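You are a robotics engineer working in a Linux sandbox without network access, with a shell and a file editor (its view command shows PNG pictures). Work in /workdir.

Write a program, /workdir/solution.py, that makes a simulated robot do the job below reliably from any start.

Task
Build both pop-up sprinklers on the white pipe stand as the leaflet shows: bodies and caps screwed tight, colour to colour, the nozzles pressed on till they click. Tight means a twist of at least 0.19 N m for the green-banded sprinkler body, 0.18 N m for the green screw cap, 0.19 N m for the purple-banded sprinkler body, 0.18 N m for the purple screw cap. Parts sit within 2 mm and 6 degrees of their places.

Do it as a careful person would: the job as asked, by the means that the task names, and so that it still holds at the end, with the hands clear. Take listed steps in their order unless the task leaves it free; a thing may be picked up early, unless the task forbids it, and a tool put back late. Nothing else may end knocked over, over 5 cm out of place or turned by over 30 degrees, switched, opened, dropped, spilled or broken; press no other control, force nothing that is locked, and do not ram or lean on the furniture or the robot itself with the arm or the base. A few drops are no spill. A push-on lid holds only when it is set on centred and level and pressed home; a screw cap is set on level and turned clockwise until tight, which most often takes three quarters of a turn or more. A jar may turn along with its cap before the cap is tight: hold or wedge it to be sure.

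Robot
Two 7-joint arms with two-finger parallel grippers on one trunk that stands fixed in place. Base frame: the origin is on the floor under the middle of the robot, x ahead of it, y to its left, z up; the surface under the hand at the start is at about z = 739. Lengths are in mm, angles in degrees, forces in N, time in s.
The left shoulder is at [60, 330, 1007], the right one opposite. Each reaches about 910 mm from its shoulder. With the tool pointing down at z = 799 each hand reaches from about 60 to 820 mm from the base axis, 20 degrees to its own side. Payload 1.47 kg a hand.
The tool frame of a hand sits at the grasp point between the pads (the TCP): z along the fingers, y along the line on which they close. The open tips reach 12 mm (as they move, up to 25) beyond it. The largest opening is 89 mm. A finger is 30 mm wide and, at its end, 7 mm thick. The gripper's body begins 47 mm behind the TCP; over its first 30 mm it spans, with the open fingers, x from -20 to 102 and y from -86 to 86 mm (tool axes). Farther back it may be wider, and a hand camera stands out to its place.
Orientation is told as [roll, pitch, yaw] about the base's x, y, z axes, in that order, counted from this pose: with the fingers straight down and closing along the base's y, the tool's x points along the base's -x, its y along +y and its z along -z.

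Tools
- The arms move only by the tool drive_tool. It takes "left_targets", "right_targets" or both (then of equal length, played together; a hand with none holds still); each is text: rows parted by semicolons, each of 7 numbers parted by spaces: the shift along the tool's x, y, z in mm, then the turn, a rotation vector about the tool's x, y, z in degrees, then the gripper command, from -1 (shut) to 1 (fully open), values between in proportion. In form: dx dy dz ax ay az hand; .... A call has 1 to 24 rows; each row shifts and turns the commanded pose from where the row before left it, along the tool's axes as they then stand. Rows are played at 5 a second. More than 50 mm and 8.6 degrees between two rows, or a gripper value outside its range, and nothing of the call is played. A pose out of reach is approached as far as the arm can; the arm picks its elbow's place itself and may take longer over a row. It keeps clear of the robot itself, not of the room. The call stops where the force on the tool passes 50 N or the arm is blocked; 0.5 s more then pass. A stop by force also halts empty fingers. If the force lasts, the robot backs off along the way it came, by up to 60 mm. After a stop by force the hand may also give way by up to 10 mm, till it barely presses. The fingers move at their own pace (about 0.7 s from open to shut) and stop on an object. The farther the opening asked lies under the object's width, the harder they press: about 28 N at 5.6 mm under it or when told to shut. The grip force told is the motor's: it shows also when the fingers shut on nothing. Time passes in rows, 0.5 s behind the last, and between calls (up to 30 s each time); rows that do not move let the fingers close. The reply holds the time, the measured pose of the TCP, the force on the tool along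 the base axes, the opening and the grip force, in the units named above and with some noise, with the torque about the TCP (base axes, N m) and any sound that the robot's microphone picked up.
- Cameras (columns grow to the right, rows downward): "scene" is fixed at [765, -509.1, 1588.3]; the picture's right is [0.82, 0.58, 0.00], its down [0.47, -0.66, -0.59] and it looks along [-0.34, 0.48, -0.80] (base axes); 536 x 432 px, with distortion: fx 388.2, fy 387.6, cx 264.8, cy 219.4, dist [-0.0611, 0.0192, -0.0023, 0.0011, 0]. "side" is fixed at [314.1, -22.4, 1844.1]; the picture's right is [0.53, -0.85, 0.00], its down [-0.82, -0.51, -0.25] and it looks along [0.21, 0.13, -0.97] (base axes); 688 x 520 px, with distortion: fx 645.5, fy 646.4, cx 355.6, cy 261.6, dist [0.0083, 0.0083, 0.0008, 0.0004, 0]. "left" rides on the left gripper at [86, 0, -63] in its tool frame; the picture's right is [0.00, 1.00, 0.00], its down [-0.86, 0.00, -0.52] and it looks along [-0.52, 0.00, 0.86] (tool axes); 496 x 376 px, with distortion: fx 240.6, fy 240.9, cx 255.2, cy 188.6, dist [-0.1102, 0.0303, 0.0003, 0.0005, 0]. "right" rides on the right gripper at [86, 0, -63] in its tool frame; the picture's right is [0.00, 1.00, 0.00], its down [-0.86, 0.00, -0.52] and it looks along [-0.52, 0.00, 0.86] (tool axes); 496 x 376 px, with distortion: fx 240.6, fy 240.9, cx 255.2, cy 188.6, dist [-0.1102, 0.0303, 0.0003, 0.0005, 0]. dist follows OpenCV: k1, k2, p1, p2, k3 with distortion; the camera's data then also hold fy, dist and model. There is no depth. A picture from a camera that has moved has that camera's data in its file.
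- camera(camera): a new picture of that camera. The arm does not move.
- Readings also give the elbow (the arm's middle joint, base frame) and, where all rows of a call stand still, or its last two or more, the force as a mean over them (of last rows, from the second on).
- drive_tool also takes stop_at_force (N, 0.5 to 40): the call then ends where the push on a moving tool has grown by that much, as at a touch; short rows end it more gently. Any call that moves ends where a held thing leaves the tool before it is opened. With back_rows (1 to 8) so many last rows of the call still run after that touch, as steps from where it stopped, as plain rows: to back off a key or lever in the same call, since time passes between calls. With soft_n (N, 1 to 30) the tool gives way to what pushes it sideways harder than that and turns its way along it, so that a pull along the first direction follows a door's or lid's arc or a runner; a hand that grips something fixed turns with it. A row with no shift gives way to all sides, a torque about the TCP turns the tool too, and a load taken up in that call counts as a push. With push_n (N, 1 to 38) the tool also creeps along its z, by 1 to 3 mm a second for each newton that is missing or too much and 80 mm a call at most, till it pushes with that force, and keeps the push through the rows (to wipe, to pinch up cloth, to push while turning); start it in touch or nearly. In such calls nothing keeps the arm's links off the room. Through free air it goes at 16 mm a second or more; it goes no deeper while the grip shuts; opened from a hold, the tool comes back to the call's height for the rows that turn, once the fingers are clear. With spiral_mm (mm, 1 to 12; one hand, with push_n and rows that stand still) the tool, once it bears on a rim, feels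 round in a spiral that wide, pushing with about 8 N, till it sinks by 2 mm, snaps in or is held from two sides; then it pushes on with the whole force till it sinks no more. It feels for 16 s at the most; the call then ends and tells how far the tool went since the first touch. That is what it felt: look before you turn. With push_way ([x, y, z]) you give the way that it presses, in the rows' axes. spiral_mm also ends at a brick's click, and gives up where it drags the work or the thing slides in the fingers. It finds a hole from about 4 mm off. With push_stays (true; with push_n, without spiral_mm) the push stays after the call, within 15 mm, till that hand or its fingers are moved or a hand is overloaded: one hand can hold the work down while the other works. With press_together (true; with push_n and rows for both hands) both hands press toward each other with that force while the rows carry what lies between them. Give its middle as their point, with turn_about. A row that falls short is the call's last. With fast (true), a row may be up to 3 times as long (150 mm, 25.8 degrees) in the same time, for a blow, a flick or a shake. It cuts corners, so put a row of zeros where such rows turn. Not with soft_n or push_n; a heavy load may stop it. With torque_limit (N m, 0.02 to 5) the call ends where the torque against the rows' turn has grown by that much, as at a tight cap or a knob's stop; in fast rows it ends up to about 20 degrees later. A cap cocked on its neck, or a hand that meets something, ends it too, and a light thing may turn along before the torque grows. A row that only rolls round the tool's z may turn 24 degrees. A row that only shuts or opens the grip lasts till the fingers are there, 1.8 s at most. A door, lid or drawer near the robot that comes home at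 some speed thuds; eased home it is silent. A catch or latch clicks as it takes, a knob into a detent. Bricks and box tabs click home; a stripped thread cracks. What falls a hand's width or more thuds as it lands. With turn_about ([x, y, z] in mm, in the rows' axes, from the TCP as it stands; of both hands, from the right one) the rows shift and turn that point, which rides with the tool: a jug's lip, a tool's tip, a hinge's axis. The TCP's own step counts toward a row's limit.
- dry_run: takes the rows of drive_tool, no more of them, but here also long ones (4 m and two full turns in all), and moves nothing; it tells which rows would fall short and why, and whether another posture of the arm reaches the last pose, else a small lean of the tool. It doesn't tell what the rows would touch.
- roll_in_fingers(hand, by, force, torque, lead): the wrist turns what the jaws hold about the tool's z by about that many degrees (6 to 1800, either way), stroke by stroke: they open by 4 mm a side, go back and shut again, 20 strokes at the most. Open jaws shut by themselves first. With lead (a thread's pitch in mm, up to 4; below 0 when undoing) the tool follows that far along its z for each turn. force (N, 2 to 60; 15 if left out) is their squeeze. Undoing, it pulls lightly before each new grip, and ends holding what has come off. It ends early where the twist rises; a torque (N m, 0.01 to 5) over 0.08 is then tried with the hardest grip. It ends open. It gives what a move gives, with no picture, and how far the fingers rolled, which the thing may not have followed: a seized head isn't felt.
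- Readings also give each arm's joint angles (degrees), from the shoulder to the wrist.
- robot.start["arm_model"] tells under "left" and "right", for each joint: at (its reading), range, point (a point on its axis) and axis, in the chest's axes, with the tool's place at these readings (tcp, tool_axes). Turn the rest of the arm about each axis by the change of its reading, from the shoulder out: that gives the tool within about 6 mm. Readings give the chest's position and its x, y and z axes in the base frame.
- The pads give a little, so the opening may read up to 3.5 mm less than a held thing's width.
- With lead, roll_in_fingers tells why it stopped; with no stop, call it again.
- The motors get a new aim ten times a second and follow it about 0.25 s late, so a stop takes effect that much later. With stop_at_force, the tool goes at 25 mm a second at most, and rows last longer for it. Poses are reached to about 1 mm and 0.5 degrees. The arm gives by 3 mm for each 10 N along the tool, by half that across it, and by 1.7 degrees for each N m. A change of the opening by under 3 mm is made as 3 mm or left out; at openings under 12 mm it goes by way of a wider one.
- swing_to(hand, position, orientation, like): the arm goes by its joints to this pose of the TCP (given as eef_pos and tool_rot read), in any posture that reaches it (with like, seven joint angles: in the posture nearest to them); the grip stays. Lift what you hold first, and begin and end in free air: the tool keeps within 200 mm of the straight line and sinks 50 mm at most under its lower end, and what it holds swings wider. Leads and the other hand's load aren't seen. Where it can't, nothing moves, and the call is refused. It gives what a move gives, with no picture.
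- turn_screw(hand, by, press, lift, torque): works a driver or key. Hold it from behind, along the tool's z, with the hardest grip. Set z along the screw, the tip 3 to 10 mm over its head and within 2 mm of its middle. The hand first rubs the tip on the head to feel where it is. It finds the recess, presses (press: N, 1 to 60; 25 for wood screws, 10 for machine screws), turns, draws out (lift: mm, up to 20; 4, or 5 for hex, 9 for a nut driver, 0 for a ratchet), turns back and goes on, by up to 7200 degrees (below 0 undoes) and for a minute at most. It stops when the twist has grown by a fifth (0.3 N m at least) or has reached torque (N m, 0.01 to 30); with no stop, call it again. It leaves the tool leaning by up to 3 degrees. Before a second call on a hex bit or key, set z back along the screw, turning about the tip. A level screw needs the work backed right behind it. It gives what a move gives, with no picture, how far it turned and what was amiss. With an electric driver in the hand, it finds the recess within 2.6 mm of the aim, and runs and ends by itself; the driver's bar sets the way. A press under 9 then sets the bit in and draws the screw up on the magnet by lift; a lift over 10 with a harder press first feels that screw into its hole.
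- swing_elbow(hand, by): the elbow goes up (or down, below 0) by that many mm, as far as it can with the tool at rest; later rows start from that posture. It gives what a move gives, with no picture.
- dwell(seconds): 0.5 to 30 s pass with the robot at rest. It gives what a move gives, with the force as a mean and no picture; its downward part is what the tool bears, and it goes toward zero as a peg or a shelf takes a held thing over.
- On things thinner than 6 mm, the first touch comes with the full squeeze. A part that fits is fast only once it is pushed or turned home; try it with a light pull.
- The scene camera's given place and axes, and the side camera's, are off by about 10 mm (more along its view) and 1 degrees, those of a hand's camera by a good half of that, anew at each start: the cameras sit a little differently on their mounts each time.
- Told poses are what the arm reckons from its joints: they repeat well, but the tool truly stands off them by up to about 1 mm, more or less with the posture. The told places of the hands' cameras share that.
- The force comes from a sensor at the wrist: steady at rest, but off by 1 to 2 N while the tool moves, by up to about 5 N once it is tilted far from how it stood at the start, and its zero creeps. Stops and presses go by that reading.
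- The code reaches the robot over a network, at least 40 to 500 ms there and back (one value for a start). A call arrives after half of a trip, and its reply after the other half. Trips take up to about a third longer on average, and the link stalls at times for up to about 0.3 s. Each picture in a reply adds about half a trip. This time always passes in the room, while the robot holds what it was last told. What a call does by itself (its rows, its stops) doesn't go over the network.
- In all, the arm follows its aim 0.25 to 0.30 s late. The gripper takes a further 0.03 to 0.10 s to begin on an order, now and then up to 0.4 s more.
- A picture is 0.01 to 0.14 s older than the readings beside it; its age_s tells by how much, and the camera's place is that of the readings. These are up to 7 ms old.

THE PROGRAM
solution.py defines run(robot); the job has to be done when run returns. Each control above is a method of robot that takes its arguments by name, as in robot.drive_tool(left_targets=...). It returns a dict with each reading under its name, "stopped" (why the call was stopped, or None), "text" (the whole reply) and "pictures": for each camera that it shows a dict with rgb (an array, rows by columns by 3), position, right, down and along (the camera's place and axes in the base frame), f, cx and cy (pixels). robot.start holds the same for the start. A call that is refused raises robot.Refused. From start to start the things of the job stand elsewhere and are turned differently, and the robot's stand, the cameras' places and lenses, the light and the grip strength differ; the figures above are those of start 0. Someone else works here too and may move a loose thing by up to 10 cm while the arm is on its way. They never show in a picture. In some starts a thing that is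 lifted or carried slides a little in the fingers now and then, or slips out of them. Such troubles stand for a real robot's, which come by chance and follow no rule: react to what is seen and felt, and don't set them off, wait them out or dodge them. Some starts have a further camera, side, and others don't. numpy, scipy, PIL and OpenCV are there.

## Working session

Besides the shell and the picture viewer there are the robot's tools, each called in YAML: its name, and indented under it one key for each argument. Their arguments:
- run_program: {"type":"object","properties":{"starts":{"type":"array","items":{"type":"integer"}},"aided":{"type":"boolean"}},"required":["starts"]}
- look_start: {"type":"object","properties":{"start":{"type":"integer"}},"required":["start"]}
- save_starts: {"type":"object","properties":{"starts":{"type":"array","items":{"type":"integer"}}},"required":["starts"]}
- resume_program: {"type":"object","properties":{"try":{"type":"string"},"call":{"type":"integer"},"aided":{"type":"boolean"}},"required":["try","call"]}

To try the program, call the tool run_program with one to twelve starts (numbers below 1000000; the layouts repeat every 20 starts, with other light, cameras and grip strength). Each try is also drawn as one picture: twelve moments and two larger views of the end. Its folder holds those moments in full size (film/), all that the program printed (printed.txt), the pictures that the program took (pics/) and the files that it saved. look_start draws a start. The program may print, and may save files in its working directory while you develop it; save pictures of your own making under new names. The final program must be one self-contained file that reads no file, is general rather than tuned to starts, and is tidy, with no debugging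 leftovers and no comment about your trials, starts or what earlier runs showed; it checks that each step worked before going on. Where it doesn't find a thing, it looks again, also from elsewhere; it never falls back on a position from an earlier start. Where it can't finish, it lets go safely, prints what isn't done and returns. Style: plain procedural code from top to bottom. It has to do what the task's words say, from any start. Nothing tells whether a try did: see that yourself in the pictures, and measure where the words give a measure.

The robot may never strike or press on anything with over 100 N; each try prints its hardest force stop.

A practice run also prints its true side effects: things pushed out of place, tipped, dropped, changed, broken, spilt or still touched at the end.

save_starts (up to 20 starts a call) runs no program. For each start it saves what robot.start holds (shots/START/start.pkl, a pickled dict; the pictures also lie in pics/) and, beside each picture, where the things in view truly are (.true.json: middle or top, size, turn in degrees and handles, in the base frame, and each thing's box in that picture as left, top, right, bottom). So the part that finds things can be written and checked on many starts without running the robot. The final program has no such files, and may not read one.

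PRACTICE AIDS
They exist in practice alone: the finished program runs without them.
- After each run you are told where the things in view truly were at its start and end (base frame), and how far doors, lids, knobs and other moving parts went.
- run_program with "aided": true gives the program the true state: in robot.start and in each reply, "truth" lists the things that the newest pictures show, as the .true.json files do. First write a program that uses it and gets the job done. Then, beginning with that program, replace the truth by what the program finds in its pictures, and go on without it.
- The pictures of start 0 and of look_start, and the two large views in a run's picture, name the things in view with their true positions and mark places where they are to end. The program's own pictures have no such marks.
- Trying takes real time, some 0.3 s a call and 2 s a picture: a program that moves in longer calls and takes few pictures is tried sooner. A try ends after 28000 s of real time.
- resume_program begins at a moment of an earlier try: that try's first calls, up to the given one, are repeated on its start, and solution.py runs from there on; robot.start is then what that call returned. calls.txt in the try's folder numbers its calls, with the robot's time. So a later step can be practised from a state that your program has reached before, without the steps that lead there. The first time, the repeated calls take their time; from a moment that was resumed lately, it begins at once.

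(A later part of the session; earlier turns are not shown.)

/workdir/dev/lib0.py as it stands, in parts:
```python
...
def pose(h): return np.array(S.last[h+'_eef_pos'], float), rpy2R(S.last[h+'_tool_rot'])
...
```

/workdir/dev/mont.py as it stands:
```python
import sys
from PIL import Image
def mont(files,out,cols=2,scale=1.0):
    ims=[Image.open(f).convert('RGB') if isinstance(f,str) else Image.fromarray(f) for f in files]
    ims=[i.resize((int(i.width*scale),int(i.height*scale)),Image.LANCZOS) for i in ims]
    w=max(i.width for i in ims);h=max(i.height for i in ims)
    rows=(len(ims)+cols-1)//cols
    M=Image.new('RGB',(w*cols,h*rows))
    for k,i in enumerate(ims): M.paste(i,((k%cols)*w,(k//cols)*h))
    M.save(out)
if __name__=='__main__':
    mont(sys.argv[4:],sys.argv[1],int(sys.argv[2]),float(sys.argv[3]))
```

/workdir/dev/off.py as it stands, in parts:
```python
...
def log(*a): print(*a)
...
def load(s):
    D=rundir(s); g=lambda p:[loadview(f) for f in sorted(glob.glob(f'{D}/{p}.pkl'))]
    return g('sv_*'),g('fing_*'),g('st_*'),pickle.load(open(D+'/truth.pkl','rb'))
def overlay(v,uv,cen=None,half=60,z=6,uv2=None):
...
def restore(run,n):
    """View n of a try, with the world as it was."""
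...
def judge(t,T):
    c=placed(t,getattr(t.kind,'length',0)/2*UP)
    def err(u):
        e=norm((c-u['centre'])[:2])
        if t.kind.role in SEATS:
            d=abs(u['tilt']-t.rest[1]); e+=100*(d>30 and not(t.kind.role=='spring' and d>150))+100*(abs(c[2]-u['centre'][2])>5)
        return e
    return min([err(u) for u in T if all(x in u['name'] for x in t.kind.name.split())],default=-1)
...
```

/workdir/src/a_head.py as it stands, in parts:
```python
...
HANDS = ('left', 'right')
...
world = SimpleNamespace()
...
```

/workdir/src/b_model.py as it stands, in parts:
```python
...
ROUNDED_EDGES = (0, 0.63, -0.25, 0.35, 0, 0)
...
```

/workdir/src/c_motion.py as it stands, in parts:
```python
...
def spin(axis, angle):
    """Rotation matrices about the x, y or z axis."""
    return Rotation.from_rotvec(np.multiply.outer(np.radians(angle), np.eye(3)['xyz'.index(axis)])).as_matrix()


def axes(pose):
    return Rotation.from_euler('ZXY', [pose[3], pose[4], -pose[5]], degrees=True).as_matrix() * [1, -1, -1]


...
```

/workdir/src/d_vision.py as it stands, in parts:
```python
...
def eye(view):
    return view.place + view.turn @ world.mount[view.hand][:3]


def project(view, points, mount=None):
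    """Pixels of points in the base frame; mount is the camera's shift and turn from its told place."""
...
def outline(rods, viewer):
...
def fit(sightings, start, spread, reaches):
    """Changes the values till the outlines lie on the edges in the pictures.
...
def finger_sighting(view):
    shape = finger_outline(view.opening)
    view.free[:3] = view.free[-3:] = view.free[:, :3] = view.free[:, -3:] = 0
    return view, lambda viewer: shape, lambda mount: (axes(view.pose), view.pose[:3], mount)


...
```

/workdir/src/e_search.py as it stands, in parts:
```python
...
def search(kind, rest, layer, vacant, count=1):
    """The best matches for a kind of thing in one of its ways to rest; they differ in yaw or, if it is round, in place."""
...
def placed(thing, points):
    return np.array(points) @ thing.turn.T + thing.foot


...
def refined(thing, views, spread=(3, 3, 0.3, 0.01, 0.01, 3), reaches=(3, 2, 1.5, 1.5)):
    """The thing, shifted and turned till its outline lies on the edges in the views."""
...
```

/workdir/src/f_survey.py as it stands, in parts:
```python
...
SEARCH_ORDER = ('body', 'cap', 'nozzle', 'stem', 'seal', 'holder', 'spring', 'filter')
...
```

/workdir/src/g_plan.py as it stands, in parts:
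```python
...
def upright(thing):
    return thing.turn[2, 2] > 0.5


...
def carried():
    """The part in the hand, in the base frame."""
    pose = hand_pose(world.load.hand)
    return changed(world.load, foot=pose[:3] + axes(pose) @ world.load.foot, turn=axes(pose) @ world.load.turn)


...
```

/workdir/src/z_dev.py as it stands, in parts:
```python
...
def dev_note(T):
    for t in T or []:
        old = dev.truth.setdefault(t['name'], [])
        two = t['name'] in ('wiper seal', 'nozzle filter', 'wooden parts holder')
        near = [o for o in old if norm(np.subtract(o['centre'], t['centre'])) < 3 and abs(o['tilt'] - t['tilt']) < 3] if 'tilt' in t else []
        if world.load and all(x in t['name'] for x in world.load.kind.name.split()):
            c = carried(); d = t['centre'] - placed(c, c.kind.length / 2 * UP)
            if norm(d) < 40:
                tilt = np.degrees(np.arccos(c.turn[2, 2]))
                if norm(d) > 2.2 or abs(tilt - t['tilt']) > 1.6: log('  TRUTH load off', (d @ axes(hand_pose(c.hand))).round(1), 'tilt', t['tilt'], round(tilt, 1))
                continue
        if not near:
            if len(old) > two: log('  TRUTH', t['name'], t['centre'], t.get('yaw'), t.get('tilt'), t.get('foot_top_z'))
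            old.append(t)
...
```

```bash
cd /workdir && head -60 runs/018_start0/steps.txt | cut -c1-150
```

```text
[219] green body [ 0.1 -0.4  2.3] [ 37.1  -0.1 -44.8] [-0.2 -0.5  0.2] [ 0.07 -0.02 -0.03] 37.2
[220] green body [-0.1 -0.3  1.3] [ 37.1  -0.1 -44.8] [ 0.1 -0.1 -0. ] [ 0.02  0.02 -0.02] 37.2
[220] green body [ 0.1 -0.3  1. ] [ 37.1  -0.1 -44.8] [-0.3 -0.1  2.7] [ 0.03  0.01 -0.01] 37.2
[270] green body [-0.1 -0.1 59.2] [123.5   0.   -0. ] [ 0.3 -0.2  0.2] [ 0.02  0.01 -0.01] 37.2
[271] green body [ 0. -0. 58.] [123.5   0.   -0. ] [ 0.3 -0.3  0.4] [ 0.04  0.   -0.01] 37.2
[271] green body [ 0.2  0.2 56. ] [123.5   0.   -0. ] [ 0.  -0.2  0. ] [ 0.03 -0.03  0.  ] 37.2
[272] green body [ 0.2 -0.  54.6] [123.5   0.   -0. ] [ 0.3 -0.2  0.3] [0.01 0.01 0.  ] 37.2
[273] green body [ 0.   0.1 53.3] [123.5   0.   -0. ] [ 0.1 -0.2  0.1] [ 0.03 -0.02  0.  ] 37.2
[274] green body [ 0.2  0.2 51.4] [123.5   0.   -0. ] [0.2 0.1 0. ] [-0.03 -0.01  0.  ] 37.2
[275] green body [ 0.1 -0.  50.3] [123.5   0.   -0. ] [ 0.2 -0.2  0.4] [0.01 0.   0.  ] 37.2
[276] green body [ 0.1  0.4 48.9] [123.5   0.   -0. ] [-0.2 -0.1  0.4] [ 0.01 -0.07  0.  ] 37.2
[276] green body [ 0.2  0.1 47.7] [123.5   0.2  -0. ] [ 1.2 -0.3 -0.1] [-0.01  0.1   0.  ] 37.2
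[276] green body [ 0.   0.  47.7] [123.5   0.2  -0. ] [ 1.2 -0.3 -0.1] [-0.01  0.1   0.  ] 37.2
[277] green body [ 0.  -0.  47.8] [123.5   0.1  -0. ] [2.  1.8 2.8] [-0.04  0.12 -0.03] 37.2
[278] green body [ 0.2  0.  47.6] [123.5   0.2  -0. ] [-0.6  1.9  6.6] [-0.02  0.18 -0.01] 37.2
[280] green body [-0.1  0.1 47.4] [82.4  0.2  0.1] [0.3 2.  5. ] [-0.04  0.3   0.03] 37.2
[281] green body [-0.1  0.3 47.5] [82.4  0.1  0.2] [1.9 0.5 1. ] [0.03 0.07 0.  ] 37.2
[282] green body [-0.1  0.4 47.4] [82.4  0.2  0.2] [1.6 0.3 0.6] [0.   0.07 0.  ] 37.2
[283] green body [-0.   0.2 47.4] [82.4  0.2  0.1] [-0.5 -1.1 -1.2] [-0.06  0.04  0.02] 37.2
[283] green body [ 0.2  0.4 47.4] [82.4  0.2  0.1] [-0.  -0.2  0.3] [ 0.    0.08 -0.03] 37.2
[367] purple body [ 0.9 -0.2  3.6] [-70.1   0.1 -55. ] [-0.1 -0.2 -0.1] [ 0.03  0.01 -0.02] 37.2
[368] purple body [ 0.2 -0.6  2.5] [-70.1   0.1 -55. ] [-0.2 -0.1  0.2] [-0.01 -0.03 -0.02] 37.2
[369] purple body [-0.9  0.8  0.8] [-70.   -0.1 -55.4] [ 0.  -0.1 -0.2] [ 0.07  0.02 -0.  ] 37.2
[370] purple body [-0.6  0.6  0.8] [-70.   -0.1 -55.4] [-0.7 -0.3  2.4] [ 0.01  0.04 -0.02] 37.2
[428] purple body [ 0.8  0.7 58.4] [113.2   0.    0.4] [-0.1  0.3  0. ] [-0.04 -0.03  0.  ] 36.7
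[429] purple body [-0.4  0.  57.3] [113.2   0.    0.4] [-0.1 -0.  -0.1] [-0.01 -0.03  0.  ] 36.7
[430] purple body [ 1.1  0.7 56.3] [113.2   0.    0.4] [ 0.3  0.3 -0.1] [-0.04  0.03  0.01] 36.7
[430] purple body [ 0.4 -0.5 54.5] [113.2   0.    0.4] [0.7 0.2 0. ] [-0.03  0.09  0.  ] 36.7
[431] purple body [ 0.5  0.4 52.4] [113.2  -0.1   0.3] [0.3 0.2 0. ] [-0.03  0.03 -0.  ] 36.7
[432] purple body [-0.5 -0.4 51.3] [113.2   0.    0.3] [0.4 0.  0.1] [-0.    0.04  0.01] 36.7
[433] purple body [ 0.2  0.4 50. ] [113.2   0.    0.3] [0.1 0.1 0. ] [-0.09 -0.03  0.01] 36.7
[435] purple body [-0.2 -0.6 47.3] [113.1   0.    0.4] [ 0.4 -1.3 -0.8] [ 0.03 -0.01 -0.01] 36.7
[435] purple body [ 0.   0.  47.3] [113.1   0.    0.4] [ 0.4 -1.3 -0.8] [ 0.03 -0.01 -0.01] 36.7
[435] purple body [ 0.  -0.1 47.2] [113.2   0.    0.4] [-0.5  0.2  2.1] [-0.03  0.1  -0.03] 36.7
[436] purple body [ 0.  -0.1 47.2] [113.2   0.    0.4] [-1.1  0.4  4.1] [ 0.02  0.1  -0.02] 36.7
[438] purple body [-0.5 -0.1 47. ] [72.3  0.1  0.4] [-2.7  0.6  6.3] [0.05 0.1  0.05] 36.7
[439] purple body [-0.3 -0.1 47.1] [72.3  0.   0.4] [-0.3  0.2  3.2] [-0.02  0.04  0.03] 36.7
[440] purple body [-0.5 -0.2 47.1] [72.3  0.   0.3] [ 1.6 -0.8 -0.7] [-0.05  0.03  0.04] 36.7
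[441] purple body [-0.5 -0.2 47.1] [72.3  0.1  0.3] [-1.  -0.8  0.3] [-0.02  0.1   0.03] 36.7
[511] short stem [ -1.1   1.  133.9] [47.2  0.3  0.2] [ 0.   0.1 -0.1] [-0.01  0.02  0.  ] 16.8
[511] short stem [  0.4   0.6 132.5] [47.2  0.3  0.2] [0.1 0.3 0.2] [-0.06  0.01  0.  ] 16.8
[512] short stem [ -0.5  -0.  131.3] [47.2  0.3  0.2] [-0.2 -0.2 -0.2] [ 0.02 -0.01  0.  ] 16.8
[513] short stem [ -0.4  -0.  129.1] [47.2  0.3  0.2] [ 0.1 -0.1  0.4] [0.02 0.02 0.01] 16.8
[514] short stem [  0.   -0.1 127.8] [47.2  0.2  0.3] [-0.7 -0.7  0.2] [-0.1   0.13  0.  ] 16.8
[515] short stem [ -0.    0.3 126.2] [47.2  0.2  0.5] [ 0.  -0.4  0.1] [0.01 0.05 0.01] 16.8
[516] short stem [  0.2   0.1 124.9] [47.2  0.2  0.5] [ 0.4 -0.   0.1] [-0.03  0.1   0.  ] 16.8
[516] short stem [  0.3  -0.  123. ] [47.2  0.2  0.5] [0.3 0.2 0.3] [-0.05  0.07  0.  ] 16.8
[518] short stem [  0.5  -0.  121.7] [47.2  0.2  0.5] [ 0.3 -0.1  0.7] [-0.01  0.07 -0.01] 16.8
[518] short stem [  0.    0.  121.7] [47.2  0.2  0.5] [ 0.3 -0.1  0.7] [-0.01  0.07 -0.01] 16.8
[518] short stem [ -0.2  -0.1 118.8] [47.2  0.2  0.5] [0.2 0.1 0.5] [-0.03  0.07  0.  ] 16.8
[519] short stem [ -0.3   0.1 116.4] [47.2  0.2  0.5] [-0.2 -0.   0.3] [-0.01 -0.01 -0.01] 16.8
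[520] short stem [ -0.4  -0.2 113.3] [47.2  0.2  0.5] [0.3 0.3 0.4] [-0.04  0.06 -0.01] 16.8
[521] short stem [  0.1   0.  109.6] [47.2  0.2  0.3] [-0.5 -0.7  0. ] [-0.03  0.09 -0.01] 16.8
[522] short stem [  0.2   0.2 107.3] [47.2  0.2  0.4] [-0.2 -0.7  0.5] [-0.02  0.1   0.01] 16.8
[522] short stem [  0.    0.1 103.5] [47.2  0.2  0.5] [ 0.2 -0.1  0.3] [-0.01  0.07  0.01] 16.8
[523] short stem [  0.1   0.2 100.9] [47.2  0.2  0.5] [0.2 0.1 0.3] [-0.01  0.04  0.  ] 16.8
[524] short stem [ 0.2  0.2 97.9] [47.2  0.2  0.5] [ 0.  -0.1  0.2] [0.   0.03 0.  ] 16.8
[525] short stem [ 0.   0.2 95.6] [47.2  0.2  0.5] [ 0.1 -0.   0.6] [-0.02  0.06  0.  ] 16.8
[526] short stem [ 0.  -0.1 92.3] [47.2  0.2  0.5] [0.2 0.1 0.4] [-0.01  0.05  0.01] 16.8
[527] short stem [ 0.   0.1 89. ] [47.2  0.2  0.5] [0.3 0.2 0.5] [-0.04  0.07  0.  ] 16.8
```

```bash
cd /workdir && cat > dev/st.py <<'E'
import sys,re
run,name=sys.argv[1:3]; a=int(sys.argv[3]) if len(sys.argv)>3 else 0; b=int(sys.argv[4]) if len(sys.argv)>4 else 99999; step=int(sys.argv[5]) if len(sys.argv)>5 else 1
L=[l for l in open(f'/workdir/runs/{run}/steps.txt') if name in l and a<=int(l[1:l.index(']')])<=b]
for l in L[::step]:
    n=re.findall(r'-?\d+\.?\d*',l); print(n[0],'p',*n[1:4],'y',round(float(n[4])),'F',*n[7:10],'T',*n[10:13],'w',n[13])
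E
python3 dev/st.py 018_start0 spring; echo; python3 dev/st.py 018_start0 "short stem" 528; cut -c1-200 runs/018_start24/log.txt | grep -v "survey\|near\|TRUTH load\|  load" | head -50
```

```text
702 p 0. 0.4 163.1 y -24 F 0.2 -0.3 -0. T 0.04 0.01 0. w 22.4
703 p -1. -0.3 162.4 y -24 F 0.4 -0.1 -0. T 0. 0.04 0.01 w 22.4
704 p 0.7 -0.5 160. y -24 F 0.4 -0.3 0.1 T 0.04 0.04 0.01 w 22.4
705 p -0.1 0.5 159.1 y -24 F 0.5 -0.3 0.1 T 0.04 0.04 0.01 w 22.4
706 p -0.4 0.4 157. y -24 F 0.4 -0.3 0.2 T 0.04 0.05 0.01 w 22.4
707 p 0.6 -0.2 155.8 y -24 F 0.5 -0.2 0.3 T 0.03 0.06 0. w 22.4
708 p 0.5 -0.5 154.2 y -24 F 0.5 -0. -0.2 T 0. 0.06 0.01 w 22.4
708 p -0.2 0.3 152.7 y -24 F 0.6 -0.3 -0.3 T 0.04 0.08 0.01 w 22.4
709 p -0.9 -0.4 150.6 y -24 F 0.3 -0.1 0.2 T 0. 0.03 0.01 w 22.4
710 p -0.1 0.4 149.6 y -24 F 0.7 -0.4 -0. T 0.06 0.08 0.01 w 22.4
711 p -0.3 0.1 148.6 y -24 F 0.5 -0.1 0.1 T 0.01 0.06 0.01 w 22.4
712 p 0.1 -0.4 146.2 y -24 F 0.2 -0. -0. T 0.01 0.01 0.02 w 22.4
712 p 0. 0. 146.2 y -24 F 0.2 -0. -0. T 0.01 0.01 0.02 w 22.4
712 p 0.1 0. 143.9 y -24 F 0.4 -0.4 0.1 T 0.06 0.04 0.01 w 22.4
713 p 0. -0.2 140.9 y -24 F 0.3 -0.5 0.2 T 0.07 0.02 0.01 w 22.4
714 p 0.8 -0.5 140.1 y -24 F -0.2 -0.2 4.3 T 0.08 0.11 0.01 w 22.4
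715 p 0.1 0.4 138.8 y -24 F 0.3 -0.4 -0. T 0.06 0.01 0.01 w 22.4
774 p -0.4 -0.3 198.4 y 38 F -0.5 -0.2 1. T 0.04 -0.07 0.01 w 22.4
775 p -0.3 -0.2 197.1 y 38 F 0.2 0. 0.4 T 0.01 0.02 0.01 w 22.4
775 p 0.7 0.6 195.1 y 38 F -0.3 -0.2 0.4 T 0.03 -0.05 0.02 w 22.4
776 p -0.2 -0.3 193.8 y 38 F -0.2 -0.4 0.6 T 0.07 -0.04 0.01 w 22.4
777 p -0.2 -0.1 192.3 y 38 F -0.1 -0.2 0.2 T 0.03 -0.01 0.01 w 22.4
778 p -0.2 -0.2 190.9 y 38 F -0.3 0.3 0.3 T -0.05 -0.03 0.01 w 22.4
779 p -0.4 -0.3 190. y 38 F -0.4 -0.1 0.1 T 0.02 -0.05 0.01 w 22.4
780 p 0.3 0.4 187.8 y 38 F -0.7 -0.3 0.4 T 0.06 -0.1 0.01 w 22.4
780 p -0.4 -0.2 186.8 y 38 F -0.2 -0.2 0.5 T 0.04 -0.02 0.01 w 22.4
781 p 0. -0.1 184.7 y 38 F -0.1 -0.1 0.8 T 0.03 -0.02 0.01 w 22.4
782 p -0.2 -0.3 183.3 y 38 F -0. 0. 0.6 T -0.01 -0. 0.01 w 22.4
783 p 0.4 0.6 182.2 y 38 F -0.3 0.2 0.8 T -0.02 -0.04 0.01 w 22.4
784 p -0.4 -0.2 181.1 y 38 F -0.5 -0.2 0.4 T 0.03 -0.08 0.01 w 22.4
784 p 0. 0. 181.1 y 38 F -0.5 -0.2 0.4 T 0.03 -0.08 0.01 w 22.4
785 p 0.2 0.1 177.7 y 38 F -0.5 0.1 0.3 T -0.01 -0.08 0.02 w 22.4
785 p 0.2 0.6 175.1 y 38 F -0.6 -0.2 2.1 T 0.05 -0.01 0.02 w 22.4
786 p 0.1 1.1 175. y 38 F -0.9 -0.4 5.2 T 0.06 0.09 0.02 w 22.4
787 p -0.1 0.7 175. y 38 F -0.1 -0.2 3.1 T 0.05 0.02 0.02 w 22.4
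788 p -0.3 0.7 175. y 38 F 0. -0.1 1.4 T 0.06 -0. 0.02 w 22.4

528 p 0.3 0. 86. y 47 F 0.5 0.1 0.2 T -0.01 0.09 0. w 16.8
528 p 0.2 0.1 82.8 y 47 F -0.3 -0. 0.5 T -0.02 -0.02 0.01 w 16.8
529 p 0.1 0. 80.2 y 47 F 0. -0.1 0.2 T -0.01 0.03 0. w 16.8
530 p 0.1 0. 76.5 y 47 F 0.4 0.4 0. T -0.07 0.07 0.01 w 16.8
531 p -0.1 0. 73.8 y 47 F 0.6 -0. 0.2 T -0.02 0.1 0.01 w 16.8
532 p 0. 0. 71.5 y 47 F 0. 0.2 0.4 T -0.04 0.01 0.01 w 16.8
532 p -0.1 -0.1 68.1 y 47 F 0. 0.1 0.3 T -0.02 0.01 0. w 16.8
533 p 0.1 -0.3 65.1 y 47 F 0. -0.2 0.1 T 0.03 0.01 0. w 16.8
534 p 0.2 -0. 63.4 y 47 F -0.2 -0.5 1.9 T 0.01 0.05 0.01 w 16.8
535 p 0.3 0.1 63.4 y 47 F -1.2 -1.4 6.3 T -0.11 0.12 -0.01 w 16.8
536 p 0.4 0.2 63.3 y 47 F 0.7 0.1 3.4 T 0.04 0.01 0.01 w 16.8
537 p 0.4 0.2 63.4 y 47 F 0.2 0.1 2.6 T 0. 0.01 0.01 w 16.8
538 p -0.9 -0.6 63.1 y 47 F 0.3 0.1 1. T 0. 0. 0.01 w 16.8
[20 p2] mount left [(array([ 2.28643276,  3.893714  , 16.90195758,  0.46872476,  0.20359893,  0.1638419 ]), 0.97644174)]
[37 p4] mount right [(array([-1.78194532,  1.53406515, -5.37501115,  0.06555112, -0.50286083, -0.23661634]), 1.0)]
[161 p16] table 741.3 stand [552.6 122.5 741.6] 0.31 0.6
[161 p16] PLAN green body [699.  77. 760.] 383 ('left', 8.0, 32.31504465085648, False)
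[209 p18]    close green body [735.  99. 759.] 90 score 0.63 0.66 1.49 err 0.6 
[220 p19]   low [-0.03 -0.12 -0.48] z -1.26 0.64 0.58 0.84
[236 p19]   gripped 37.3 36.4 [ 0.25  0.05  0.09  0.08  0.1  -0.1 ] [0.  0.  0.2 0.  0.  0. ] [ 0.3 -0.1  0.1]
[268 p22]   >> stopped in row 5 (left hand): the force on the tool changed by as much as was asked; the commanded pose now lies on the row's line, as far along as the tool got [] {'stop_at_force': 4} 
[268 p22]   set down [ 0.7 -0.4  4.7] [-0.2  0.2  0.7]
[271 p22] PLAN green body [391. 105. 764.] 218 ('right', -35.0, 110.91374535550136, False)
[294 p23]   TRUTH green-banded sprinkler body [371.0, 144.0, 759.0] -158.0 90 [737.0, 780.0]
[302 p24]    close green body [370. 145. 760.] 90 score 0.66 0.88 1.73 err 1.3 
[313 p25]   low [-0.15 -0.04  0.27] z 1.02 0.82 0.69 0.85
[320 p25]   gripped 36.4 36.4 [-0.11 -0.27  0.39 -0.12 -0.33 -0.  ] [ 0.   0.1  0.1  0.   0.  -0.1] [0.1 0.  0.5]
[362 p28]   set down [ 0.3  0.2 -0.2] [-0.3 -0.3  3. ]
[365 p28] PLAN green body [390. 105. 741.] 4 ('left', 0.0, 330.0, True)
[386 p29]   TRUTH green-banded sprinkler body [391.0, 106.0, 782.0] -139.0 0 [740.0, 825.0]
[393 p30]    close green body [390. 105. 783.] 0 score 0.66 0.47 1.29 err 0.9 
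[399 p31]   low [ 0.8   0.18 -1.49] z -2.0 0.52 0.56 0.82
[406 p31]   gripped 36.4 36.4 [  -0.02    0.07    0.61 -360.      0.5    -0.1 ] [ 0.1  0.   0.1 -0.   0.1 -0. ] [0.1 0.1 0. ]
[425 p33]   stand [-0.4 -0.3 -2.2] 0.6
[430 p34]   aim [-0.03  0.17 -0.  ] 0.6 [0. 0. 0.] 0.6
[437 p34]   PECK 0.8 0
[448 p34]   PECK 0.8 60
[456 p34]   PECK 0.8 120
[466 p34]   PECK 0.8 180
[478 p34]   PECK 0.8 240
[489 p34]   PECK 0.8 300
[497 p34]   PECK 1.6 0
[505 p34]   PECK 1.6 60
[514 p34]   PECK 1.6 120
[521 p34]   PECK 1.6 180
[531 p34]   PECK 1.6 240
[540 p34]   PECK 1.6 300
[548 p34]   PECK 2.4 0
[557 p34]   PECK 2.4 60
[569 p34]   PECK 2.4 120
[580 p34]   PECK 2.4 180
[588 p34]   PECK 2.4 240
[598 p34]   PECK 2.4 300
[609 p34] RETRY the green body does not go in
[622 p35]   TRUTH white pipe stand [557.0, 362.0, 857.0] 11.0 2 [825.0, 890.0]
[630 p36]   TRUTH white pipe stand [462.0, 344.0, 846.0] 168.0 18 [775.0, 917.0]
[630 p36]   TRUTH short riser stem [579.0, 297.0, 751.0] -62.0 94 [727.0, 776.0]
[630 p36]   TRUTH short riser spring [413.0, 367.0, 770.0] 79.0 0 [740.0, 800.0]
[630 p36] RETRY the short spring is not where it was
[639 p37]   TRUTH white pipe stand [486.0, 376.0, 857.0] 32.0 6 [817.0, 896.0]
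[639 p37]   TRUTH short riser spring [416.0, 401.0, 751.0] -5.0 90 [737.0, 765.0]
[647 p38]   TRUTH white pipe stand [417.0, 335.0, 846.0] 178.0 22 [771.0, 921.0]
[647 p38] RETRY the short stem is not where it was
```

```bash
cd /workdir && python3 dev/st.py 018_start24 body 400 470; grep -a "load\|low" runs/018_start24/log.txt | sed -n 1,30p | cut -c1-150; grep -a -n "time" runs/018_start24/calls.txt | head -3;  sed -n 225,240p runs/018_start24/calls.txt | cut -c1-200
```

```text
434 p 0.5 0.2 60.4 y 130 F 1.6 -0.5 3.4 T -0.25 0.19 0.05 w 36.0
435 p -0.7 0.7 60.3 y 130 F 1.4 -0.4 0.8 T -0.24 0.07 0.03 w 36.0
436 p -0.9 0.8 60.3 y 130 F 1. 0.3 0.5 T -0.22 0.12 0.02 w 36.0
437 p -0.3 0.2 64.3 y 130 F -0.5 0.2 0. T -0.04 -0.08 -0. w 36.0
438 p -0.3 0.6 63.2 y 130 F -0.2 0.4 -0.1 T -0.05 -0.02 0.01 w 36.0
440 p -0.4 1.1 60.3 y 130 F 0.1 1.5 -0.9 T -0.19 -0.04 -0.01 w 36.0
441 p -0.2 1.2 60.3 y 130 F -0.2 2. 1.2 T -0.17 0. -0. w 36.0
442 p -0.3 1.1 60.3 y 130 F -1.1 1.8 4.6 T -0.14 0.05 0. w 36.0
443 p -0.8 1.5 60.3 y 130 F 1.4 2. 1. T -0.16 -0.04 0.03 w 36.0
445 p -0.8 1.5 60.3 y 130 F 0.5 1.3 0.7 T -0.13 -0.05 0.02 w 36.0
446 p -0.7 1.4 60.3 y 130 F -1.1 0.3 -1.4 T -0.12 -0.06 0. w 36.0
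447 p -0.5 1.5 60.3 y 130 F -0.8 0.7 -0.3 T -0.14 0. -0.01 w 36.0
448 p 1. 1.3 64.9 y 130 F -0.4 0.5 0. T -0.06 -0.06 -0. w 36.0
449 p -0.4 1.1 62.8 y 130 F -0.1 1.1 0.3 T 0.02 -0.01 0.01 w 36.0
451 p 0.5 0.3 61.3 y 130 F 1. 0.7 -2.5 T 0.08 -0.05 -0. w 36.0
452 p 0.2 0.2 60.4 y 130 F -0.3 1.8 1.2 T -0.07 0.04 -0.01 w 36.0
453 p 0.2 0.2 60.4 y 130 F -1.2 1.6 4.7 T -0.05 0.08 -0.01 w 36.0
454 p 0.2 0.2 60.4 y 130 F 0.4 0.9 0.8 T -0.07 -0.02 -0.01 w 36.0
456 p 0.5 0.2 63.5 y 130 F -0.2 0.4 0.1 T -0.06 -0.03 -0. w 36.0
458 p 0.4 0.6 62.9 y 130 F -0.4 0.3 -0.1 T -0.03 -0.06 -0. w 36.0
459 p 0.4 0.5 61.1 y 130 F -0.2 0.3 0. T -0.04 -0.02 -0. w 36.0
461 p 0.7 0.8 60.4 y 130 F -0.9 1.8 2.8 T -0.11 0.03 0. w 36.0
462 p 0.8 0.9 60.4 y 130 F -0.3 3.1 4.4 T -0.09 0.06 -0.01 w 36.0
463 p 0.7 0.9 60.4 y 130 F 2. 1.6 2.3 T -0.1 0.05 0.02 w 36.0
464 p 0.7 0.9 60.4 y 130 F 0.7 1. 0.7 T -0.12 0. 0.03 w 36.0
466 p -0.1 1.6 63. y 130 F -0.3 0.4 0.2 T -0.05 -0.04 0.01 w 36.0
468 p 0.1 0.6 63. y 130 F -0.1 0.6 -0.2 T -0.01 -0.03 -0. w 36.0
469 p 0.4 0.4 61.4 y 130 F -0.1 0.3 0.1 T -0.05 -0.02 -0. w 36.0
[161 p16]    survey yellow nozzle [447. 251. 750.] 0 score 0.71 0.61 1.55 err 0.4 
[220 p19]   low [-0.03 -0.12 -0.48] z -1.26 0.64 0.58 0.84
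[248 p20]   load [ 0.83 -0.45 -0.69] [0.66] [0.35] 0.67 37.3
[257 p21]   load [ 0.66 -0.11 -0.26] [0.5] [0.39] 0.61 37.3
[257 p21]   near [('stand', 0.91), ('purple body', 0.92), ('yellow nozzle', 0.81), ('filter', 0.78)]
[264 p22]   TRUTH load off [-0.4 -0.1  3.5] tilt 86 89.9
[264 p22]   load [0.66 0.3  2.82] [0.6] [0.3] 0.67 37.3
[302 p24]   near [('stand', 0.92), ('yellow nozzle', 0.95), ('filter', 0.8), ('green body', 0.75)]
[313 p25]   low [-0.15 -0.04  0.27] z 1.02 0.82 0.69 0.85
[338 p26]   load [ 1.82 -0.35  2.11] [0.35] [0.6] 1.12 36.4
[346 p27]   load [ 1.11 -0.21 -0.33] [0.79] [0.62] 0.78 36.4
[346 p27]   near [('stand', 0.92), ('purple body', 0.89), ('yellow nozzle', 0.95), ('filter', 0.71)]
[354 p28]   load [ 0.74 -0.19 -0.52] [0.84] [0.64] 0.63 36.4
[393 p30]   near [('stand', 0.88), ('purple body', 0.87), ('yellow nozzle', 0.93), ('filter', 0.84), ('green body', 0.79)]
[399 p31]   low [ 0.8   0.18 -1.49] z -2.0 0.52 0.56 0.82
[416 p32]   TRUTH load off [-0.3  0.3 14.3] tilt 15 15.0
[416 p32]   load [ 0.94  0.82 -0.71] [0.41] [0.35] 0.65 36.0
[425 p33]   TRUTH load off [ 0.5  0.3 13.5] tilt 1 0.3
[425 p33]   load [ 1.37  0.32 -2.1 ] [0.36] [0.32] 0.56 36.0
[425 p33]   near [('stand', 0.92), ('yellow nozzle', 0.84), ('short stem', 0.86), ('filter', 0.69)]
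[430 p34]   TRUTH load off [-0.3  0.2 14.3] tilt 1 0.1
[430 p34]   load [ 1.54 -0.37 -2.29] [0.41] [0.36] 1.01 36.0
[622 p35]   TRUTH load off [12.   0.9 13.6] tilt 2 14.8
[622 p35]   load [ 1.53 -0.27  4.59] [0.24] [0.12] -0.14 36.0
[630 p36]   TRUTH load off [11.7  0.5 13.5] tilt 18 0.4
[630 p36]   load [ 1.29 -0.58  5.44] [0.18] [0.06] -0.35 36.0
[630 p36]   near [('yellow nozzle', 0.81), ('short stem', 0.9), ('holder', 0.88), ('short spring', 0.02), ('filter', 0.76)]
[639 p37]   TRUTH load off [13.   0.8 13.2] tilt 5 14.8
[639 p37]   load [0.89 0.32 1.03] [0.13] [0.11] 0.64 36.0
[647 p38]   TRUTH load off [14.1  0.1 12.5] tilt 21 0.2
225 450.6 s drive_tool
226 451.8 s drive_tool
227 452.9 s drive_tool
228 454.1 s drive_tool
229 456.1 s drive_tool
230 458.1 s drive_tool
231 459.4 s drive_tool
232 460.6 s drive_tool
233 461.8 s drive_tool
234 463.0 s drive_tool
235 464.2 s drive_tool
236 466.2 s drive_tool
237 468.2 s drive_tool
238 469.4 s drive_tool
239 470.6 s drive_tool
240 471.7 s drive_tool
```

```bash
cd /workdir && for r in 018_start0 018_start48 018_start30; do echo $r; grep -a "TRUTH load\|RETRY\|heard\|PLAN\|FELL" runs/$r/log.txt | awk '/PLAN/{p=$4" "$5; next} {print p, $0}' | grep -v "body.*tilt" | cut -c1-140; done
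```

```text
018_start0
tall spring [789 p74]   >>  ['heard: thud'] {} 36.4
filter [518. [1339 p114] RETRY the filter does not go in
yellow nozzle [1625 p139]   >>  ['heard: snap'] {} 20.7
red nozzle [1708 p147]   >>  ['heard: snap'] {} 20.7
018_start48
purple body [430 p38] RETRY the purple body lies otherwise than it seemed
purple cap [1321 p113]   TRUTH load off [ 0.4  0.4 -3.8] tilt 0 0.2
purple cap [1325 p114]   TRUTH load off [ 0.  -0.1 -4.6] tilt 0 0.4
filter [333. [1538 p122] RETRY the filter does not go in
filter [ [1721 p139]   TRUTH load off [-1.   0.5 -0.2] tilt 2 0.2
yellow nozzle [1814 p147]   >>  ['heard: snap'] {} 20.8
red nozzle [1893 p155]   >>  ['heard: snap'] {} 20.8
018_start30
purple body [469 p44] RETRY the yellow nozzle is not where it was
seal [715. [1172 p101]   TRUTH load off [-2.7  0.2 -0.1] tilt 0 0.1
purple cap [1428 p120] RETRY the yellow nozzle is not where it was
filter [ [1668 p144]   TRUTH load off [-1.5  1.4 -1.3] tilt 23 22.7
filter [ [1675 p145]   TRUTH load off [-2.   0.8 -1.3] tilt 10 8.1
filter [ [1678 p146]   TRUTH load off [-2.5  0.6 -0.4] tilt 5 0.1
yellow nozzle [1792 p154]   >>  ['heard: snap'] {} 20.8
red nozzle [1868 p162]   >>  ['heard: snap'] {} 20.8
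```

```bash
cd /workdir && cat > /tmp/q2.py <<'E'
exec(open('/workdir/dev/off.py').read())
import re
r=sys.argv[1]
ns=[int(m.group(1)) for l in open(f'runs/{r}/log.txt') if (m:=re.search(r'p(\d+)\]   aim',l))]
ims=[]
for n in ns[::2]+[-1]:
    v=restore(r,n) if n>0 else restore('018_start24',34)
    im=overlay(v,project(v,placed(carried(),outline(world.load.kind.rods,(eye(v)-carried().foot)@carried().turn)[0]))[::2],cen=(255,235),half=110,z=1.7); ims.append(im)
mont(ims,'v/a.png',4)
E
python3 /tmp/q2.py 018_start30
```

```text
(no output)
```

View /workdir/v/a.png

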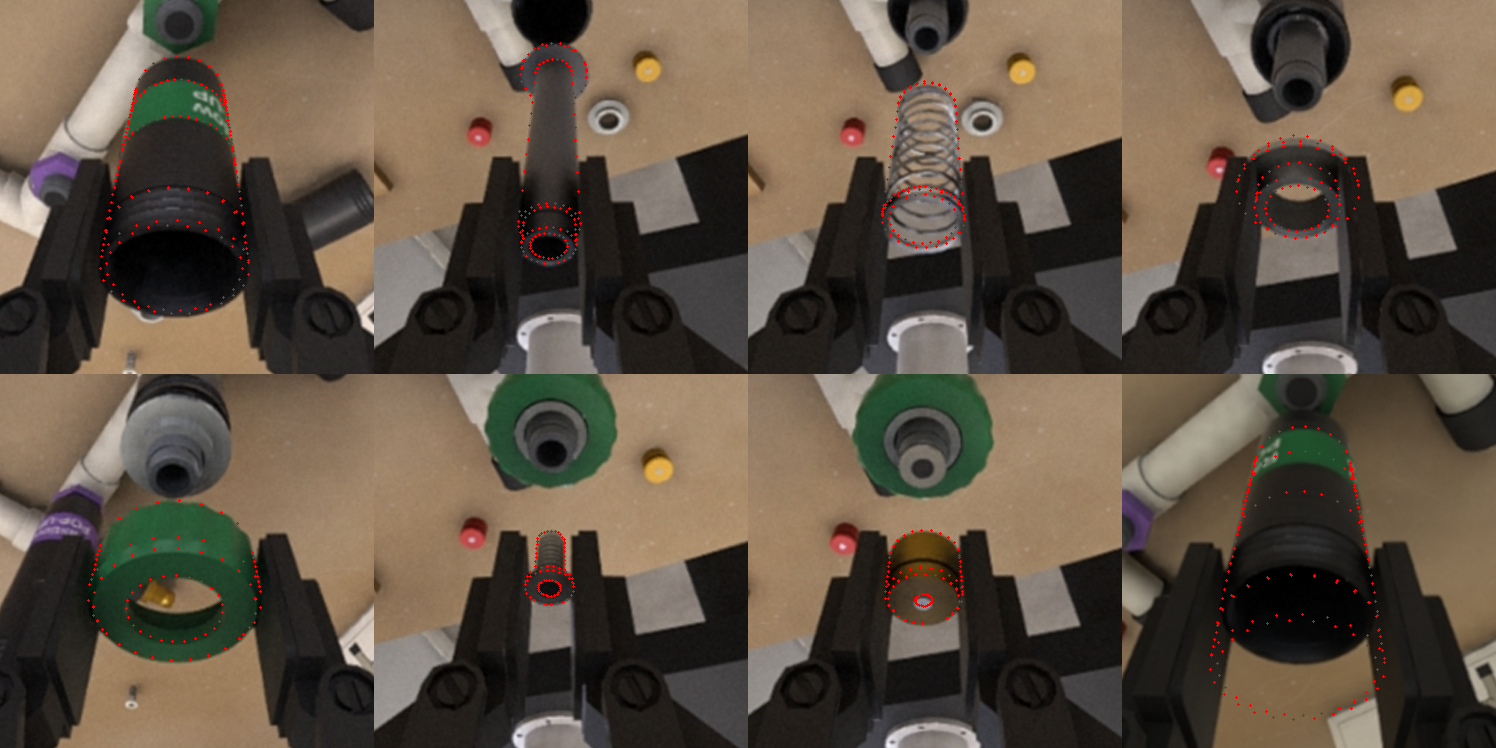

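```bash
cd /workdir && g(){ grep -a " p\($2\)\]" runs/$1/log.txt | grep -v "PECK\|survey" | cut -c1-190; echo; }; g 018_start48 "11[1-5]"; g 018_start30 "9[89]\|10[0-2]"; g 018_start30 "14[2-7]"; g 018_start30 "44\|120"; g 018_start0 "11[1-4]"; python3 dev/st.py 018_start0 filter 0 1230 | head -24
```

```text
[1296 p111]   low [-0.73  0.75  0.37] z -0.31 0.58 0.71 0.9
[1308 p111]   gripped 46.0 45.5 [   0.08   -0.1    -0.47 -359.66    0.     -0.3 ] [0.  0.  0.1 0.  0.  0. ] [0.1 0.  0.1]
[1314 p112]   load [ 0.24 -0.24 -0.1 ] [0.77] [0.77] -0.02 45.2
[1321 p113]   TRUTH load off [ 0.4  0.4 -3.8] tilt 0 0.2
[1321 p113]   load [0.37 0.49 1.81] [0.34] [0.23] -0.05 44.4
[1321 p113]   near [('stand', 0.78), ('red nozzle', 0.83), ('filter', 0.84)]
[1321 p113]   stand [-0.7  0.4 -0.8] 0.48
[1325 p114]   TRUTH load off [ 0.  -0.1 -4.6] tilt 0 0.4
[1325 p114]   load [0.59 0.66 1.92] [0.4] [0.23] 0.32 44.4
[1325 p114]   aim [-0.08 -0.48  0.  ] 0.58 [-0.54  0.35 -0.  ] 0.35
[1346 p114]   tight 0.31 11.2
[1346 p114]   FITTED purple cap [ 0.2  0.6 11.2] [-0.2 -1.2  4.9] False
[1359 p115]   TRUTH purple screw cap [442.0, 37.0, 914.0] -99.0 1 [904.0, 923.0]

[1142 p98]   near [('seal', 0.7), ('filter', 0.62)]
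[1142 p98]    close seal [714. -28. 752.] 0 score 0.67 0.73 1.41 err 2.1 
[1148 p99]   low [ 0.01  0.03 -1.11] z -0.75 0.6 0.4 0.23
[1155 p99]   gripped 24.1 24 [ 0.2   0.17 -0.   -0.11 -0.1   0.1 ] [-0.2  0.1  0.3  0.   0.1 -0. ] [-0.1  0.3  0.7]
[1165 p100]   load [-0.49 -0.99  0.22] [0.72] [0.19] -1.58 24.1
[1172 p101]   TRUTH load off [-2.7  0.2 -0.1] tilt 0 0.1
[1172 p101]   load [-1.18 -0.42  0.03] [0.72] [0.25] -1.66 24.1
[1172 p101]   near [('stand', 0.8), ('green cap', 0.77), ('yellow nozzle', 0.86)]
[1172 p101]   stand [ 0.7  1.4 -1.2] 0.53
[1174 p102]   load [-1.36 -0.81  0.2 ] [0.74] [0.24] -2.11 24.1
[1174 p102]   aim [-0.37  0.16  0.  ] 0.6 [0.79 0.24 0.  ] 0.45
[1196 p102]   FITTED seal [ 0.7 -0.5 14.4] [-1.8 -1.  15.3] False

[1645 p142]   near [('filter', 0.7)]
[1645 p142]    close filter [ 756. -115.  755.] 0 score 0.77 0.71 1.46 err 2.5 
[1652 p143]   low [-0.    0.01  0.64] z 0.65 0.57 0.27 0.34
[1658 p143]   gripped 12.9 13.4 [  -0.48    0.67    0.14 -359.97   -0.4    -0.1 ] [ 0.1 -0.1  0.8  0.   0.   0. ] [ 0.   0.  -0.2]
[1668 p144]   TRUTH load off [-1.5  1.4 -1.3] tilt 23 22.7
[1668 p144]   load [-1.19 -1.37 -0.61] [0.67] [0.27] 0.16 12.9
[1675 p145]   TRUTH load off [-2.   0.8 -1.3] tilt 10 8.1
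[1675 p145]   load [-1.09 -1.47 -3.5 ] [0.59] [0.32] -0.13 12.9
[1675 p145]   near [('stand', 0.81), ('yellow nozzle', 0.91)]
[1675 p145]   stand [ 0.8  0.9 -1.6] 0.49
[1678 p146]   TRUTH load off [-2.5  0.6 -0.4] tilt 5 0.1
[1678 p146]   load [-1.27 -1.35 -2.61] [0.64] [0.28] 0.24 12.9
[1678 p146]   aim [-0.21  0.54 -0.  ] 0.46 [-0.32  0.24  0.  ] 0.48
[1709 p146]   FITTED filter [-0.7  0.2 14.4] [ 0.3 -0.   2.7] False
[1720 p147]   TRUTH nozzle filter [567.0, 74.0, 942.0] -133.0 5 [930.0, 954.0]

[469 p44]   near [('stand', 0.9), ('green cap', 0.8), ('yellow nozzle', 0.0), ('seal', 0.48), ('seal', 0.14)]
[469 p44] RETRY the yellow nozzle is not where it was
[1428 p120]   near [('stand', 0.81), ('yellow nozzle', 0.0)]
[1428 p120] RETRY the yellow nozzle is not where it was

[1194 p111]   low [ 0.17  0.03 -0.34] z 0.18 0.86 0.81 0.56
[1199 p111]   gripped 13.3 13.4 [   0.06   -0.17    0.65 -360.21   -0.1    -0.  ] [0. 0. 0. 0. 0. 0.] [-0.  -0.  -0.2]
[1210 p112]   load [-0.47  0.2  -0.05] [0.68] [0.63] -0.26 13.3
[1216 p113]   load [-0.75  0.48 -2.82] [0.83] [0.76] -0.14 13.3
[1216 p113]   near [('stand', 0.85)]
[1216 p113]   stand [-0.   0.3  0.5] 0.5
[1220 p114]   load [-0.58  0.33 -3.06] [0.84] [0.77] -0.09 13.3
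[1220 p114]   aim [ 0.12  0.07 -0.  ] 0.38 [ 0.84 -0.35 -0.  ] 0.46
[1339 p114] RETRY the filter does not go in

1222 p 0.4 0.2 163.3 y -24 F 0.1 -0.3 -0.3 T 0.05 0.03 0.01 w 13.3
1223 p 0.2 0.1 161.4 y -24 F -0.2 0.1 -0.4 T 0. -0.03 0.01 w 13.3
1224 p 0.4 -0. 160.2 y -24 F -0. 0.3 0.2 T -0.04 0.02 0.01 w 13.3
1224 p -0.6 -0.5 158.4 y -24 F -0.1 0.3 0.4 T -0.05 -0. 0.01 w 13.3
1225 p 0.1 -0.1 157.8 y -24 F -0.5 -0.1 0.5 T -0.08 0.01 0.01 w 13.3
1226 p -0.3 0.5 156.1 y -24 F 0.1 -0.2 2.2 T -0.01 0.06 0. w 13.3
1227 p -0.2 0.6 155.3 y -24 F -0.2 0.1 2.5 T -0.02 -0.01 0. w 13.3
1228 p 0.4 0.2 153.7 y -24 F -0.8 0.1 3.9 T 0.02 -0. 0.01 w 13.3
1229 p 0.1 0.2 153.7 y -24 F 0.8 0.1 0.3 T 0.04 -0.06 0.01 w 13.3
1230 p -0.9 -0. 157.4 y -24 F -0.3 0.2 -1.4 T -0.02 -0.01 0. w 13.3
1230 p -0.5 -0.1 157.3 y -24 F 0.1 0. 1. T -0.03 -0. -0.01 w 13.3
```

```bash
cd /workdir && cat > /tmp/q4.py <<'E'
exec(open('/workdir/dev/off.py').read())
import re
def adjust(views, things):
    def mount(view, values):
        return values[6 * HANDS.index(view.hand):][:6]
    def fingers(view, values):
        return axes(view.pose), view.pose[:3], mount(view, values) - ROUNDED_EDGES
    def resting(view, index, values):
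        thing, (x, y, yaw) = things[index], values[13 + 3 * index:][:3]
        return spin('z', yaw) @ thing.turn, np.r_[thing.foot[:2] + [x, y], values[12] + thing.rest[0]], mount(view, values)
    sightings = [(*finger_sighting(view)[:2], partial(fingers, view)) for view in world.finger_views]
    sightings += [(view, partial(outline, thing.kind.rods), partial(resting, view, index))
                  for view in views for index, thing in enumerate(things)]
    start = np.r_[world.mount['left'], world.mount['right'], world.table, np.zeros(3 * len(things))]
    values, s = fit(sightings, start, np.full(len(start), 3), (3, 3, 2, 2, 1.5, 1.5))
    print(values[:13]-start[:13],np.nanmean(s[4:]),s[:4])
    return dict(zip(HANDS, values[:12].reshape(2, 6))), values[12]
for r in sys.argv[1:]:
    txt=open(f'runs/{r}/log.txt').read(); e=int(re.search(r'p(\d+)\] table',txt).group(1))
    world.finger_views=[restore(r,n) for n in range(1,e-11)]
    for v in world.finger_views: v.free[:]=1
    V=[restore(r,n) for n in range(e-11,e+1)]; restore(r,e+1); t0=time.time()
    T0=V[2].truth
    M,tab=adjust(V,[world.stand]+[t for t in world.loose if t.kind.role in SEARCH_ORDER[:5]]); M0=dict(world.mount)
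    print(r,'table',round(world.table,1),round(tab,1),T0[0]['foot_top_z'],round(time.time()-t0))
    res={h:[] for h in HANDS}
    for m in re.finditer(r'p(\d+)\]   low',txt):
        n=int(m.group(1)); W=[restore(r,k) for k in (n-2,n-1,n)]; th=world.loose[-1]; T=W[0].truth+W[1].truth; row=[]
        if not upright(th): continue
        for mm in (M0,M):
            world.mount=mm; a=refined(th,W[:2],(3,3,3,.01,.01,3)); b=refined(a,W,(3,3,3,.01,.01,3),(6,4,3,2,1.5))
            row+=[judge(a,T),judge(b,T),b.foot[2]-th.rest[0]-T0[0]['foot_top_z'][0],b.support]
        if row[0]>=0 and row[0]<50: res[W[0].hand].append(row)
    for h in HANDS:
        if res[h]: print(h,len(res[h]),'mean',np.mean(res[h],0),'sd',np.std(res[h],0)[[2,6]],'max',np.max(res[h],0)[[0,1,4,5]])
E
OMP_NUM_THREADS=1 python3 /tmp/q4.py 018_start0 018_start24 & OMP_NUM_THREADS=1 python3 /tmp/q4.py 018_start30 018_start48 >/tmp/q.out; wait; cat /tmp/q.out
```

```text
[-0.04  0.22  0.14  0.12  0.1   0.01 -0.15 -0.21  0.12 -0.15  0.15  0.07 -0.4 ] 0.8358459388598417 [0.99 0.92 1.   0.96]
018_start0 table 739.1 738.7 [739.0, 792.0] 3
left 7 mean [ 0.52  0.45  0.25  0.78  0.52  0.5  -0.01  0.81] sd [0.2  0.18] max [0.79 0.72 0.74 0.73]
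right 8 mean [0.7  0.53 0.11 0.71 0.66 0.65 0.12 0.82] sd [0.21 0.18] max [1.   0.91 1.12 1.09]
[ 0.23  0.16  0.67 -0.21 -0.05  0.09  1.46  0.98  2.63  0.26 -0.07  0.03 -1.85] 0.8186692797984833 [0.8  0.67 0.47 0.62]
018_start24 table 741.3 739.5 [740.0, 793.0] 3
left 1 mean [ 0.61  1.12  0.1   0.54  0.37  0.37 -0.05  0.65] sd [0. 0.] max [0.61 1.12 0.37 0.37]
[ 0.3   0.07  0.64 -0.18 -0.04 -0.01 -0.34 -0.38  1.36 -0.38  0.29 -0.18  0.45] 0.8554163009692461 [0.82 0.64 0.59 0.57]
018_start30 table 744.3 744.8 [745.0, 798.0] 3
left 8 mean [ 0.68  0.7  -0.57  0.79  0.57  0.47  0.57  0.84] sd [1.66 0.27] max [1.33 1.24 1.24 0.86]
right 4 mean [ 1.46 26.34 -1.55  0.67  0.65  0.71  0.2   0.79] sd [2.36 0.69] max [  2.41 102.47   0.95   1.04]
[ 0.06  0.06 -0.09  0.01 -0.02 -0.03 -0.17 -0.31  0.48 -0.21  0.16  0.03  0.09] 0.8178138273102896 [0.97 0.97 0.92 0.8 ]
018_start48 table 735.8 735.9 [736.0, 789.0] 3
left 8 mean [ 0.65  0.77 -0.15  0.83  0.66  0.79 -0.07  0.83] sd [0.62 0.67] max [1.02 1.14 1.03 1.26]
right 8 mean [ 0.58  0.59 -0.59  0.64  0.41  0.44  0.05  0.8 ] sd [0.91 0.34] max [1.19 1.2  0.75 0.85]
```

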